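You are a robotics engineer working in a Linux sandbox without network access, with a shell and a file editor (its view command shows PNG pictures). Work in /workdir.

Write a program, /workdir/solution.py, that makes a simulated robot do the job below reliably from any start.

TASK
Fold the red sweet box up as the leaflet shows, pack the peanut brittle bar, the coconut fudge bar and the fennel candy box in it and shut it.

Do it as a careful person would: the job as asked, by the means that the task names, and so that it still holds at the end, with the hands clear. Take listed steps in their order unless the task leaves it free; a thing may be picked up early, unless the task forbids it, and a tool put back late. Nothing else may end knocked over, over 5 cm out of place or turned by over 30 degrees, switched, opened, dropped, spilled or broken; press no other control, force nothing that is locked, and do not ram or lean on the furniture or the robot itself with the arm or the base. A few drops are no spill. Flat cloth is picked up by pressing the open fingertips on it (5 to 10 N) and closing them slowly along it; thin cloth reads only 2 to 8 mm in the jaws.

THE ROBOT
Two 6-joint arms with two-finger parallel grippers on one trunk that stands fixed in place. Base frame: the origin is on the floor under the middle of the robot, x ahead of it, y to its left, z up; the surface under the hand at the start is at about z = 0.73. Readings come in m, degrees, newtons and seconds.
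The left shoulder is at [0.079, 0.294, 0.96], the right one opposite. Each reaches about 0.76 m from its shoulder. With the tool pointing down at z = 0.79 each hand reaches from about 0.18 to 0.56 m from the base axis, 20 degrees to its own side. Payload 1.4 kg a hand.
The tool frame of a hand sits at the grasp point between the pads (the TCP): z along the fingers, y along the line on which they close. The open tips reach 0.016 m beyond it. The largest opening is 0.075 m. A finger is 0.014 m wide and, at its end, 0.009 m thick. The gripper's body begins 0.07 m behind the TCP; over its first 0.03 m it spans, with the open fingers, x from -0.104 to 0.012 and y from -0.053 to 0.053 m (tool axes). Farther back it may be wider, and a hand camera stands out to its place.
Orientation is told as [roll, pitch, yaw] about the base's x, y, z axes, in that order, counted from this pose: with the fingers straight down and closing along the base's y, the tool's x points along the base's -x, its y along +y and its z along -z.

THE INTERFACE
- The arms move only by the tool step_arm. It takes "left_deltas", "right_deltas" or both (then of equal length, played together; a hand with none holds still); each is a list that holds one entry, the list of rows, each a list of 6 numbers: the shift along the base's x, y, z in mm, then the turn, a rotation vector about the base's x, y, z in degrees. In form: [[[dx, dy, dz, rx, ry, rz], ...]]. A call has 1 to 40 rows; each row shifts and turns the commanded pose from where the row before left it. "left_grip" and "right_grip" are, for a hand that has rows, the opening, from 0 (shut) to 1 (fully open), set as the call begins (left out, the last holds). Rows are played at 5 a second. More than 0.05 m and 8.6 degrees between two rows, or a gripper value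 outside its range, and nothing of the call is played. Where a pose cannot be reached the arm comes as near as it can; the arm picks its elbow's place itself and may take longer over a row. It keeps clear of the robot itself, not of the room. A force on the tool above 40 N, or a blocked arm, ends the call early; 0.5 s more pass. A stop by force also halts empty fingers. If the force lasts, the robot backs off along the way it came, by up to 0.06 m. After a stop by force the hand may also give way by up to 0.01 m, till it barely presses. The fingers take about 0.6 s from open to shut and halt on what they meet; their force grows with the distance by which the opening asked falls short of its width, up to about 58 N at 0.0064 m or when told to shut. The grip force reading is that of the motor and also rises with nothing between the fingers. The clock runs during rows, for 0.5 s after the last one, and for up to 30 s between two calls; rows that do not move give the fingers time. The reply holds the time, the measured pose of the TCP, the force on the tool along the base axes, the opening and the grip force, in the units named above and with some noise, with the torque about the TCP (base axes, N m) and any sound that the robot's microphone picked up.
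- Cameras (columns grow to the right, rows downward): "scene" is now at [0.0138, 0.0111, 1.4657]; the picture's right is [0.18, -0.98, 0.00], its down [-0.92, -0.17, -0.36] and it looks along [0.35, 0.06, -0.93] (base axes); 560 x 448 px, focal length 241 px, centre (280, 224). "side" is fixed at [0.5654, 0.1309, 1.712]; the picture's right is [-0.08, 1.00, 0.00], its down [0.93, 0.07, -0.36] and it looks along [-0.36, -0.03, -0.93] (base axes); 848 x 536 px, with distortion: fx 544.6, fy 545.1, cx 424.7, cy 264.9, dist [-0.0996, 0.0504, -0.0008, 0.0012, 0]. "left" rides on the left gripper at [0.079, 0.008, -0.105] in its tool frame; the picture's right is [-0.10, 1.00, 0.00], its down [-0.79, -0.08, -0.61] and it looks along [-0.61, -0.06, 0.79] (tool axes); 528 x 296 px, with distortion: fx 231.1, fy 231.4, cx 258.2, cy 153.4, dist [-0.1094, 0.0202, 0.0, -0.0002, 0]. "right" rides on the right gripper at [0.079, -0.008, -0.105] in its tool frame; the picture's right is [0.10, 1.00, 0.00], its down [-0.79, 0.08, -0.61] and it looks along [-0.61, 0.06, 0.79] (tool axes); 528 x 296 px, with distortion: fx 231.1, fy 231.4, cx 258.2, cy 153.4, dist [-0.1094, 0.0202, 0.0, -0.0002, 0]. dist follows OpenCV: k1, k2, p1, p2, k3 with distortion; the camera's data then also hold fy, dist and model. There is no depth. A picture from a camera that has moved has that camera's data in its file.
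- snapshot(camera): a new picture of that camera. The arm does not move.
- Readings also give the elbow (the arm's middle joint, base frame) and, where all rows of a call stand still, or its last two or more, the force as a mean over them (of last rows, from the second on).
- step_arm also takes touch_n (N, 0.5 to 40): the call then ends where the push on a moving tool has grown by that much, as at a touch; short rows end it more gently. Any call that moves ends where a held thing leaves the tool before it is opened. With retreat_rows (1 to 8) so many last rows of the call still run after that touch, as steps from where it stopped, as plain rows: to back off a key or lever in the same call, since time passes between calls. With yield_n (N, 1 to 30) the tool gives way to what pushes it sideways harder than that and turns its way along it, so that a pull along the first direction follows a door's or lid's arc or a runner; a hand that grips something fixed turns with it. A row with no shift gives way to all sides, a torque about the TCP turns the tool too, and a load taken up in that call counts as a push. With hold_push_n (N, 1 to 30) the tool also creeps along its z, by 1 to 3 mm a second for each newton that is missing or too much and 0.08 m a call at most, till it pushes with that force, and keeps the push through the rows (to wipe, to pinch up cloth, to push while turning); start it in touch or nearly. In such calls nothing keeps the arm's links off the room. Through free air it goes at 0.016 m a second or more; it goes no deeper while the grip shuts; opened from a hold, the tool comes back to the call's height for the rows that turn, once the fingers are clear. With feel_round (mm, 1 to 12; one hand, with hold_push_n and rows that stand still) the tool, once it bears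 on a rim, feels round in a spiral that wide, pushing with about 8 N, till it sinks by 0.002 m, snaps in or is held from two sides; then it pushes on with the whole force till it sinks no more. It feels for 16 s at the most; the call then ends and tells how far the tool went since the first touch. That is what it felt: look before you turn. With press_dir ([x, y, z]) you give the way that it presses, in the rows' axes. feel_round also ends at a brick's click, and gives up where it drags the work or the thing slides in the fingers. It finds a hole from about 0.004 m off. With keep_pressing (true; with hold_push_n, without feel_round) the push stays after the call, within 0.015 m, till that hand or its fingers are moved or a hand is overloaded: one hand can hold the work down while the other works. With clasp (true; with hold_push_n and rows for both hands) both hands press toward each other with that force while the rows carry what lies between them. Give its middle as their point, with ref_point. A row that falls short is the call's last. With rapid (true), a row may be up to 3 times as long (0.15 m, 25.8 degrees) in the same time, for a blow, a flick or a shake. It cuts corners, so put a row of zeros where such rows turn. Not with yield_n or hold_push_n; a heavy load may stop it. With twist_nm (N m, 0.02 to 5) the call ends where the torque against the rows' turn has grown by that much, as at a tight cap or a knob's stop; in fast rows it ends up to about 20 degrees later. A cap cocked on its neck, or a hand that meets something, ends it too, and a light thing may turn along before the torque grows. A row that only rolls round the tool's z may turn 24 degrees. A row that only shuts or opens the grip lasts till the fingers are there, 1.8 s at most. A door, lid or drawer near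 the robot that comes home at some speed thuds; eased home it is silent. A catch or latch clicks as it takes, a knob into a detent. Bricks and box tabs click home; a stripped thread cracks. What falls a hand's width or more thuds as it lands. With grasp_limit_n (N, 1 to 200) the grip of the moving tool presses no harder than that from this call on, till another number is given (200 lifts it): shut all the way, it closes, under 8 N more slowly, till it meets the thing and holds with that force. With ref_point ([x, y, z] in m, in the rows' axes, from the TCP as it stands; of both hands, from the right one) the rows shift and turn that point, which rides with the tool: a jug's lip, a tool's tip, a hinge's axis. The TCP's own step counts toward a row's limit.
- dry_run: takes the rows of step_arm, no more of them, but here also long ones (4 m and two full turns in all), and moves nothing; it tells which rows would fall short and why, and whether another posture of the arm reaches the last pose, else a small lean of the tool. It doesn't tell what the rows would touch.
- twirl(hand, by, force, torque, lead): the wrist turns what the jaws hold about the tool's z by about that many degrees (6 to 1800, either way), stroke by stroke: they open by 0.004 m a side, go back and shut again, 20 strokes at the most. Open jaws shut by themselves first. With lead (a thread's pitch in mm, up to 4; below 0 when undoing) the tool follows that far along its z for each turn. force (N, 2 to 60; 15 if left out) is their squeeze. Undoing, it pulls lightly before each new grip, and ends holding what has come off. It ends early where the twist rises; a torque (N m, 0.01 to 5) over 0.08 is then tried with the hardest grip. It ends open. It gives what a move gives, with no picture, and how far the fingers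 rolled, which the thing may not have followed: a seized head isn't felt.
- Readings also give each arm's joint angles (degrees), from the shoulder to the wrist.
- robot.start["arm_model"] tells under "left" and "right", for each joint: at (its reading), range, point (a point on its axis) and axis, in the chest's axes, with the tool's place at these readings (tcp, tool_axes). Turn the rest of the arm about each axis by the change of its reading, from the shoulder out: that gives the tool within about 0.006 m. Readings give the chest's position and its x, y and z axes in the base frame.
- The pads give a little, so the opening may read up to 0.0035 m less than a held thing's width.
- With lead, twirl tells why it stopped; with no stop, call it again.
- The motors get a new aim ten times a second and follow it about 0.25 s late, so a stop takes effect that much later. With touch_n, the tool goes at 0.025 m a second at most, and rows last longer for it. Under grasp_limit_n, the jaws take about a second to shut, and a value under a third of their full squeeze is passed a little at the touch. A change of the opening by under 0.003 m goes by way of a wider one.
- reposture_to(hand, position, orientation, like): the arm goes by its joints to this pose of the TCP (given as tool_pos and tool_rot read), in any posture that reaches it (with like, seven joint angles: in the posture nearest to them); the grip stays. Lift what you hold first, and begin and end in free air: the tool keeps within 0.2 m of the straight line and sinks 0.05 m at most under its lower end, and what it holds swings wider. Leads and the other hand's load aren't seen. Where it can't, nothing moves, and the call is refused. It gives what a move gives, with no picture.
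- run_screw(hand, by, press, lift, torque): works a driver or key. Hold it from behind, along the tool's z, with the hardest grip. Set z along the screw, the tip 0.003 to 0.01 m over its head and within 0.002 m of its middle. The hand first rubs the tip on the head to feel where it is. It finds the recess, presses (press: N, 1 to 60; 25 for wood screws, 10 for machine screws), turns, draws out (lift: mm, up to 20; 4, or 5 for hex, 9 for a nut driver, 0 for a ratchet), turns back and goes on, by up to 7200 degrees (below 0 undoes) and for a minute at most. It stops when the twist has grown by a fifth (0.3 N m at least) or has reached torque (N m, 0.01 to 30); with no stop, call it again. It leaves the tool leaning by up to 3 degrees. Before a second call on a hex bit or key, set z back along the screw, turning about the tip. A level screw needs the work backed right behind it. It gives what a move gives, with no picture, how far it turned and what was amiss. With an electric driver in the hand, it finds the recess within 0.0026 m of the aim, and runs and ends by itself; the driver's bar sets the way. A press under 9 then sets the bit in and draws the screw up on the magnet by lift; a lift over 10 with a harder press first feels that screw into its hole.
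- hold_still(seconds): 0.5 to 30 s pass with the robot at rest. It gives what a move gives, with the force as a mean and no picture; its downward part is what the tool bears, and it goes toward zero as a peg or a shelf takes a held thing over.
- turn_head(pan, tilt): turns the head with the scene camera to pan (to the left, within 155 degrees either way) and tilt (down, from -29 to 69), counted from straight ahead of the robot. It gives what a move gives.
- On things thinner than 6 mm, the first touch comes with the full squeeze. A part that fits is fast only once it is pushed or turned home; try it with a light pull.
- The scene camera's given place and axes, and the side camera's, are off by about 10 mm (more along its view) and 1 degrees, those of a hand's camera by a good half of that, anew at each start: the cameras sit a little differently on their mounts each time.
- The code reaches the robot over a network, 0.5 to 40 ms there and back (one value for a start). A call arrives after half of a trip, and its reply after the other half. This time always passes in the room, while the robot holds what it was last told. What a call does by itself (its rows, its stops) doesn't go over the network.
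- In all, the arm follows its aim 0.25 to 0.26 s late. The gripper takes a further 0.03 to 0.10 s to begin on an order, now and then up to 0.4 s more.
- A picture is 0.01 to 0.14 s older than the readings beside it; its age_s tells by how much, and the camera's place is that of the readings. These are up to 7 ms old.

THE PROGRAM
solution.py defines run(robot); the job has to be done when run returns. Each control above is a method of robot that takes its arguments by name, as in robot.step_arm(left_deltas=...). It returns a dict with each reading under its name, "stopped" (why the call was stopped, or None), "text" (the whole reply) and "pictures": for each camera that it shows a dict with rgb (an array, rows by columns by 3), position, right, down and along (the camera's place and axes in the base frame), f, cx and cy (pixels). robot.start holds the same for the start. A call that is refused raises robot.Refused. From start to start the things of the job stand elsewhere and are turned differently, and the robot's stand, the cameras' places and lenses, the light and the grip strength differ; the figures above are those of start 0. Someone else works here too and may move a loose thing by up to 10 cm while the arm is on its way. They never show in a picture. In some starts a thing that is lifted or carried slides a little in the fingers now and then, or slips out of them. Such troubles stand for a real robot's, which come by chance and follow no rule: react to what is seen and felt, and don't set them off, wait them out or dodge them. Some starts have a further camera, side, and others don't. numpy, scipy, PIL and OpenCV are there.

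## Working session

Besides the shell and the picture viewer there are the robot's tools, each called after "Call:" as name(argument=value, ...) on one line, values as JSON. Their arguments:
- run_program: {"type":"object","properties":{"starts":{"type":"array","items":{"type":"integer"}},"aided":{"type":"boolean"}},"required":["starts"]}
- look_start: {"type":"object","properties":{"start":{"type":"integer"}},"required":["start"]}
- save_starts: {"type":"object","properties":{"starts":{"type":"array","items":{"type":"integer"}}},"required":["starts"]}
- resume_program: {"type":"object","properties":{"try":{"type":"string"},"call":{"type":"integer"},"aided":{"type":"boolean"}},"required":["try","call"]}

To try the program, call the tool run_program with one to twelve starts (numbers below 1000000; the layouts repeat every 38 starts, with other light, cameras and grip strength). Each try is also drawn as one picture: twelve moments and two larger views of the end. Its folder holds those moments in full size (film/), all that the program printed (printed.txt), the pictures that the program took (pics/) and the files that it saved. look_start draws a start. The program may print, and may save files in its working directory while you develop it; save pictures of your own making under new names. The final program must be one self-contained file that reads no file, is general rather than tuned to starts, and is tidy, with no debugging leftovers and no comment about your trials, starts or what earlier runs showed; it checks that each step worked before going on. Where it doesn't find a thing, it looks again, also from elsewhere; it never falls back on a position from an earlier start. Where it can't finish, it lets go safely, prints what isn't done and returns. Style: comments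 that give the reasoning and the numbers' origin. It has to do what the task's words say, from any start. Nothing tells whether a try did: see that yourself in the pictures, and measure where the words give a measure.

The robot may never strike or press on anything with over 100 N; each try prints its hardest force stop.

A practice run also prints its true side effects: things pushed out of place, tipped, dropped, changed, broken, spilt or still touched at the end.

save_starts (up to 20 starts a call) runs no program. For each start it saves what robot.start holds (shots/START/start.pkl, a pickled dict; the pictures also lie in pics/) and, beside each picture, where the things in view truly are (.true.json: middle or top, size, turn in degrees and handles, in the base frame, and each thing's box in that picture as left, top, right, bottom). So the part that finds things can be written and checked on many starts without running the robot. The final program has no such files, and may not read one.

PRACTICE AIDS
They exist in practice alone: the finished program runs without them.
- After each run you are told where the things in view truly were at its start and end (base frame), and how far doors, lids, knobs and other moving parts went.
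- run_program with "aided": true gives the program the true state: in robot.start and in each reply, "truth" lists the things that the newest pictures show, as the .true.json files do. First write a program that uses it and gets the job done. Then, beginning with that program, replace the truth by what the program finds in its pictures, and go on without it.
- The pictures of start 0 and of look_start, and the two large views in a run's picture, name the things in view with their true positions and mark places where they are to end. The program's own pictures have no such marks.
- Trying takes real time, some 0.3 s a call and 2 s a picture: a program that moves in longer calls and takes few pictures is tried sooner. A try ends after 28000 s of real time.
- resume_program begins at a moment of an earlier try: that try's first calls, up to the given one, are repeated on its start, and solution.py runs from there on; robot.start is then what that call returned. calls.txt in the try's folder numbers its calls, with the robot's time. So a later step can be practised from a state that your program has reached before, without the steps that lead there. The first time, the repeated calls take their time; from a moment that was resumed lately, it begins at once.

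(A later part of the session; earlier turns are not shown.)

```bash
cd /workdir; ls; wc -l core.py model.py plan.py feas.py
```

```text
__pycache__
core.py
dp.py
e1_walls.py
feas.py
geo.py
lib0.py
model.py
mont.py
pics
plan.py
runs
shots
solution.py
start0
survey.py
t1.py
t10.py
t11.py
t12.py
t13.py
t14.py
t15.py
t16.py
t17.py
t18.py
t19.py
t2.py
t20.py
t21.py
t22.py
t23.py
t24.py
t25.py
t26.py
t27.py
t28.py
t29.py
t3.py
t4.py
t5.py
t6.py
t7.py
t8.py
t9.py
v
vis0.py
  154 core.py
  515 model.py
   21 plan.py
   29 feas.py
  719 total
```

```bash
cd /workdir; cat core.py
```

```text
import numpy as np, cv2, pickle, time, os
from scipy.spatial.transform import Rotation as Rot
np.set_printoptions(precision=2,suppress=True,linewidth=190)
DEG=np.pi/180; MM=1e-3
DOWN=np.diag([-1.,1,-1])
def rot(v): return cv2.Rodrigues(np.asarray(v,float))[0]
def rotvec(R): return Rot.from_matrix(R).as_rotvec()
def rx(a): return rot([a*DEG,0,0])
def ry(a): return rot([0,a*DEG,0])
def rz(a): return rot([0,0,a*DEG])
def cross(a,b): return a[...,[1,2,0]]*b[...,[2,0,1]]-a[...,[2,0,1]]*b[...,[1,2,0]]
def from_rpy(r): return rz(r[2])@ry(r[1])@rx(r[0])@DOWN
FRICTION=np.array([.27,.85,.6,.5,.42,.45])*DEG
SAG=np.array([.03,-.1,.35,-.2,0,.03])*DEG
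FLEX=np.array([0,.05,.01,.48,.86,.71])*DEG
GIVE=np.array([.0,.07,.06,.07,.11,.1])
STIFF=np.array([72,65,80,12,12.5,12.5])
class Arm:
    def __init__(s,side,start):
        m=start['arm_model'][side]; k=[0,1,3,4,5,6]; chest=np.array([0,0,start['chest position'][2]])
        s.side=side; s.at=np.array(m['at'])[k]*DEG; s.range=np.array(m['range'])[k]*DEG
        s.pt=np.array(m['point'])[k]+chest; s.ax=np.array(m['axis'])[k]; s.ax/=np.linalg.norm(s.ax,axis=1)[:,None]
        s.tcp=np.array(m['tcp'])+chest; U,_,V=np.linalg.svd(np.array(m['tool_axes']).T); s.R=U@V
        s.push=(np.zeros(3),np.zeros(3)); s.cal=np.zeros(18); s.qc=None; s.read(start); s.qc=s.q.copy(); s.cmd=s.nominal; s.aim=s.pose()
    def fk(s,q):
        R=np.eye(3);t=np.zeros(3);A=np.zeros((6,3));P=np.zeros((6,3))
        for i in range(6):
            A[i]=R@s.ax[i];P[i]=R@s.pt[i]+t; r=rot(s.ax[i]*(q[i]-s.at[i]))
            t=t+R@(s.pt[i]-r@s.pt[i]);R=R@r
        return R@s.tcp+t,R@s.R,A,P
    def gravity(s,q):
        p,R,A,P=s.fk(q); m=np.array([0,1.4,1.,.5,.4,.6]); c=np.array([P[0],(P[1]+P[2])/2,(P[2]+P[3])/2,(P[3]+P[4])/2,P[5],p-R[:,2]*.1])
        M=np.cumsum(m[::-1])[::-1]; C=np.cumsum((m[:,None]*c)[::-1],0)[::-1]
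        return -9.81*cross(A,C-M[:,None]*P)[:,2]
    def true(s,q,lag=0,cal=None):
        c=s.cal if cal is None else cal
        give=GIVE*lag; give[0]=.2*DEG*np.tanh((lag*np.ones(6))[0]/.003)+.06*(lag*np.ones(6))[0]
        p,R,A,P=s.fk(q+c[:6]+FLEX*s.gravity(q)+give); B=rot(c[9:12]); R=B@R
        return P[0]+B@(p-P[0])+c[6:9]+R@c[12:15],R@rot(c[15:18]),A,P
    def solve(s,model,p,R,q,n=25):
        for _ in range(n):
            p1,R1,A,P=model(q); e=np.r_[p-p1,.2*cv2.Rodrigues(R@R1.T)[0].ravel()]
            if np.abs(e).max()<3e-5: break
            J=np.r_[cross(A,p1-P).T,.2*A.T]; d=J.T@np.linalg.solve(J@J.T+1e-5*np.eye(6),e)
            q=np.clip(q+d*min(1,.4/max(1e-9,np.abs(d).max())),s.range[:,0],s.range[:,1])
        return q,np.linalg.norm(e)
    def ik(s,p,R):
        sg=1 if s.side=='right' else -1; x,y,z=R.T; w=p-.044*x-.1663*z-(.06,-.3*sg,.96); b=np.arctan2(w[1],w[0]); r=np.array([np.cos(b),np.sin(b),0]); l=np.array([-r[1],r[0],0])
        th=np.arctan2(z@r,z[2])%(2*np.pi); e1=np.cos(th)*r-(0,0,np.sin(th)); u=np.array([np.hypot(w[0],w[1])-.02-.074*np.sin(th),w[2]-.074*np.cos(th)])
        a,f=.264,np.hypot(.06,.245); c=(u@u-a*a-f*f)/(2*a*f); e=np.arccos(np.clip(c,-1,1))
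        q2=np.arctan2(u[0],u[1])-np.arctan2(f*np.sin(e),a+f*np.cos(e)); q3=e+np.arctan2(.06,.245)
        return np.array([sg*b,q2,q3 if c<1 else -1,th-q2-q3,np.arccos(np.clip(sg*(z@l),-1,1)),sg*np.arctan2(-e1@y,e1@x)])
    def margin(s,q):
        lo=s.range[:,0].copy(); lo[2]=25*DEG
        return np.minimum(q-lo,s.range[:,1]-q).min()/DEG
    def joints(s,p,R):
        q,e=s.solve(s.true,p,R,np.clip(s.ik(p,R),s.range[:,0]+.1,s.range[:,1]-.1))
        if e>.002: print('   joints',s.side,np.round(e*1000,1),np.round(q/DEG))
        return q
    def swing(s,p,R):
        q0=s.joints(*s.aim); q1=s.joints(p,R); n=int(np.abs(q1-q0).max()/DEG/5)+1
        return [s.true(q0+(q1-q0)*t)[:2] for t in np.arange(1,n+1)/n]
    def read(s,r):
        h=s.side; s.nominal=np.array(r[h+'_tool_pos']),from_rpy(r[h+'_tool_rot'])
        q=np.array(r[h+'_joint angles'])[[0,1,3,4,5,6]]*DEG; p,R,A,P=s.fk(q); J=cross(A,p-P).T
        s.q=q+J.T@np.linalg.solve(J@J.T+.04*np.eye(3),s.nominal[0]-p)
        s.force=np.array(r[h+'_force']); s.width=r[h+'_gripper_width']; s.squeeze=r[h+'_finger_force']
    def pose(s): return s.true(s.q,s.q-s.qc)[:2]
    def plan(s,way,step,turn,contact,push=None):
        """way: list of true TCP poses; push=(force, tool point) is reached at the end. Returns rows."""
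        p,R=s.aim; poses=[]
        for p1,R1 in way:
            w=rotvec(R1@R.T); n=max(1,int(np.ceil(max(np.linalg.norm(p1-p)/step,np.linalg.norm(w)/DEG/turn)-1e-6)))
            poses+=[(p+(p1-p)*t,rot(w*t)@R) for t in np.arange(1,n+1)/n]; p,R=p1,R1
        s.aim=(p,R); rows=[]; old=s.push; new=old if push is None else push; s.push=new
        n=int(np.linalg.norm(new[0]-old[0])/4); poses+=[poses[-1]]*(n-len(poses))
        contact=contact or old[0].any()
        q0=s.qd if contact else s.q
        lead=s.lead if contact else s.qc-s.q+SAG
        for i,(p,R) in enumerate(poses):
            t=(i+1)/len(poses); _,_,A,P=s.fk(q0)
            load=sum(k*cross(A,p+R@pt-P)@F for k,(F,pt) in ((1-t,old),(t,new)))/STIFF
            q,e=s.solve(lambda q:s.true(q,-lead-load),p,R,q0)
            if e>.002: print('   ik',s.side,np.round(e*1000,1),np.round(q/DEG))
            if e>.02: raise Stop
            lead=np.clip(lead+4*(q-q0),-FRICTION,FRICTION)
            q0=q; s.qc=np.clip(q+lead+load-SAG,s.range[:,0]+.01,s.range[:,1]-.01); pc,Rc=s.fk(s.qc)[:2]
            row=np.r_[(pc-s.cmd[0])/MM,rotvec(Rc@s.cmd[1].T)/DEG]; n=int(max(np.linalg.norm(row[:3])/49,np.linalg.norm(row[3:])/8.5))+1
            rows+=[row/n]*n; s.cmd=(pc,Rc)
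        s.qd,s.lead=q0,lead
        return rows
class Stop(Exception): pass
class Bot:
    lenient=False
    def __init__(s,robot,resume=None):
        s.r=robot
        if resume: s.__dict__.update(pickle.load(open(resume,'rb'))); return
        s.n=0; s.truth={}; s.arm={h:Arm(h,robot.start) for h in ('left','right')}; s.take(robot.start)
    def take(s,r):
        for t in r.get('truth',[]) or []: s.truth[t['name'].replace('red sweet box ','')]=t
        if 'clock' in r: s.clock=r['clock']
    def save(s):
        pickle.dump({k:v for k,v in s.__dict__.items() if k!='r'},open(f'state{s.n}.pkl','wb')); print('checkpoint',s.n)
    def go(s,left=None,right=None,step=.03,turn=7,wait=0,contact=False,push=None,**kw):
        rows={h:s.arm[h].plan(w if isinstance(w,list) else [w],step,turn,contact,push) for h,w in (('left',left),('right',right)) if w is not None}
        n=max(len(v) for v in rows.values())+wait
        for h in rows: rows[h]+=[np.zeros(6)]*(n-len(rows[h]))
        for i in range(0,n,40):
            r=s.r.step_arm(**{h+'_deltas':[np.array(v[i:i+40]).tolist()] for h,v in rows.items()},**kw); s.n+=1; s.take(r)
            for a in s.arm.values(): a.read(r)
            odd={k:v for k,v in r.items() if not any(k.endswith(e) for e in ('stopped','text','clock','_pos','_rot','_force','mean force','_torque','_width','angles','_elbow','z of','chest position','chest axes','tilt','truth','pictures','so far'))}
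            if odd and not r['stopped']: print('NOTE',s.n,odd)
            for l in r['text'].split('\n'):
                if any(w in l for w in ('click','sound','thud','hear')): print('SOUND',s.n,l)
            if r['stopped']: print('STOPPED',s.n,r['stopped'])
            for h in rows:
                a=s.arm[h]; e=np.linalg.norm(rotvec(a.cmd[1]@a.nominal[1].T))/DEG
                if i+40>=n and e>7 and not a.push[0].any(): print('   OFF',s.n,h,np.round((a.cmd[0]-a.nominal[0])/MM),round(e,1),np.round((a.qc-a.q)/DEG,1))
            if r['stopped'] or any('reach' in k for k in odd):
                for h in (s.arm if r['stopped'] else rows): a=s.arm[h]; a.cmd=a.nominal; a.qc=a.q.copy(); a.qd=a.q.copy(); a.aim=a.pose(); a.push=(np.zeros(3),np.zeros(3)); a.lead=np.zeros(6)
                if 'left the' not in (r['stopped'] or ''): s.keep(); raise Stop
                break
        s.keep(); return r
    def keep(s):
        os.makedirs('st',exist_ok=True); pickle.dump({k:v for k,v in s.__dict__.items() if k!='r'},open(f'st/{s.n}.pkl','wb'))
    def fix(s,*hs,tol=.0012,n=3):
        for _ in range(n):
            w={h:s.arm[h].aim for h in hs if np.linalg.norm(s.arm[h].pose()[0]-s.arm[h].aim[0])>tol}
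            if not w: break
            s.go(**w)
    def snap(s,*cams):
        for c in cams:
            r=s.r.snapshot(camera=c); s.n+=1; s.take(r); p=r['pictures'][c]
            pickle.dump(dict(cam=c,n=s.n,pic=p,truth=dict(s.truth),arm=s.arm),open(f'shot{s.n:03d}_{c}.pkl','wb')); cv2.imwrite(f'p{s.n:03d}_{c}.png',p['rgb'][...,::-1])
        return p
    def hold(s,t):
        r=s.r.hold_still(seconds=t); s.n+=1; s.take(r)
        for a in s.arm.values(): a.read(r)
        s.keep()
    def box(s):
        t=s.truth['red sweet box']; c=np.array([*t['centre'][:2],.73]); y=t['yaw']
        L,Rr=s.truth.get('left outer wall'),s.truth.get('right outer wall')
        if L and Rr and 'pivot' in L:
            d=np.array(Rr['centre'])-L['centre']; y2=np.arctan2(d[1],d[0])/DEG
            if abs((y2-y+180)%360-180)<1: y=y2
        return c,rz(y)
    def box0(s):
        t=s.truth['red sweet box']; return np.array([*t['centre'][:2],.73]),rz(t['yaw'])
    def show(s,h,tag='',pt=(0,0,0)):
        a=s.arm[h]; p,R=a.pose(); pb,Rb=s.box(); pt=np.array(pt)*MM
        print(s.n,tag,h[0],'at',np.round(Rb.T@(p+R@pt-pb)/MM,1),'err',np.round(Rb.T@(p-a.aim[0])/MM,1),np.round(Rb.T@rotvec(R@a.aim[1].T)/DEG,1),'F',np.round(Rb.T@a.force),'w',round(a.width*1000,1),s.angs())
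    def angs(s):
        t=s.truth['red sweet box']
        return ' '.join(f"{''.join(w[0] for w in k.split())}={t['now']:.1f}" for k,t in sorted(s.truth.items()) if 'now' in t and abs(t['now'])>0.5)+f" box {t['centre']} {t['yaw']} {t['tilt']}"
```

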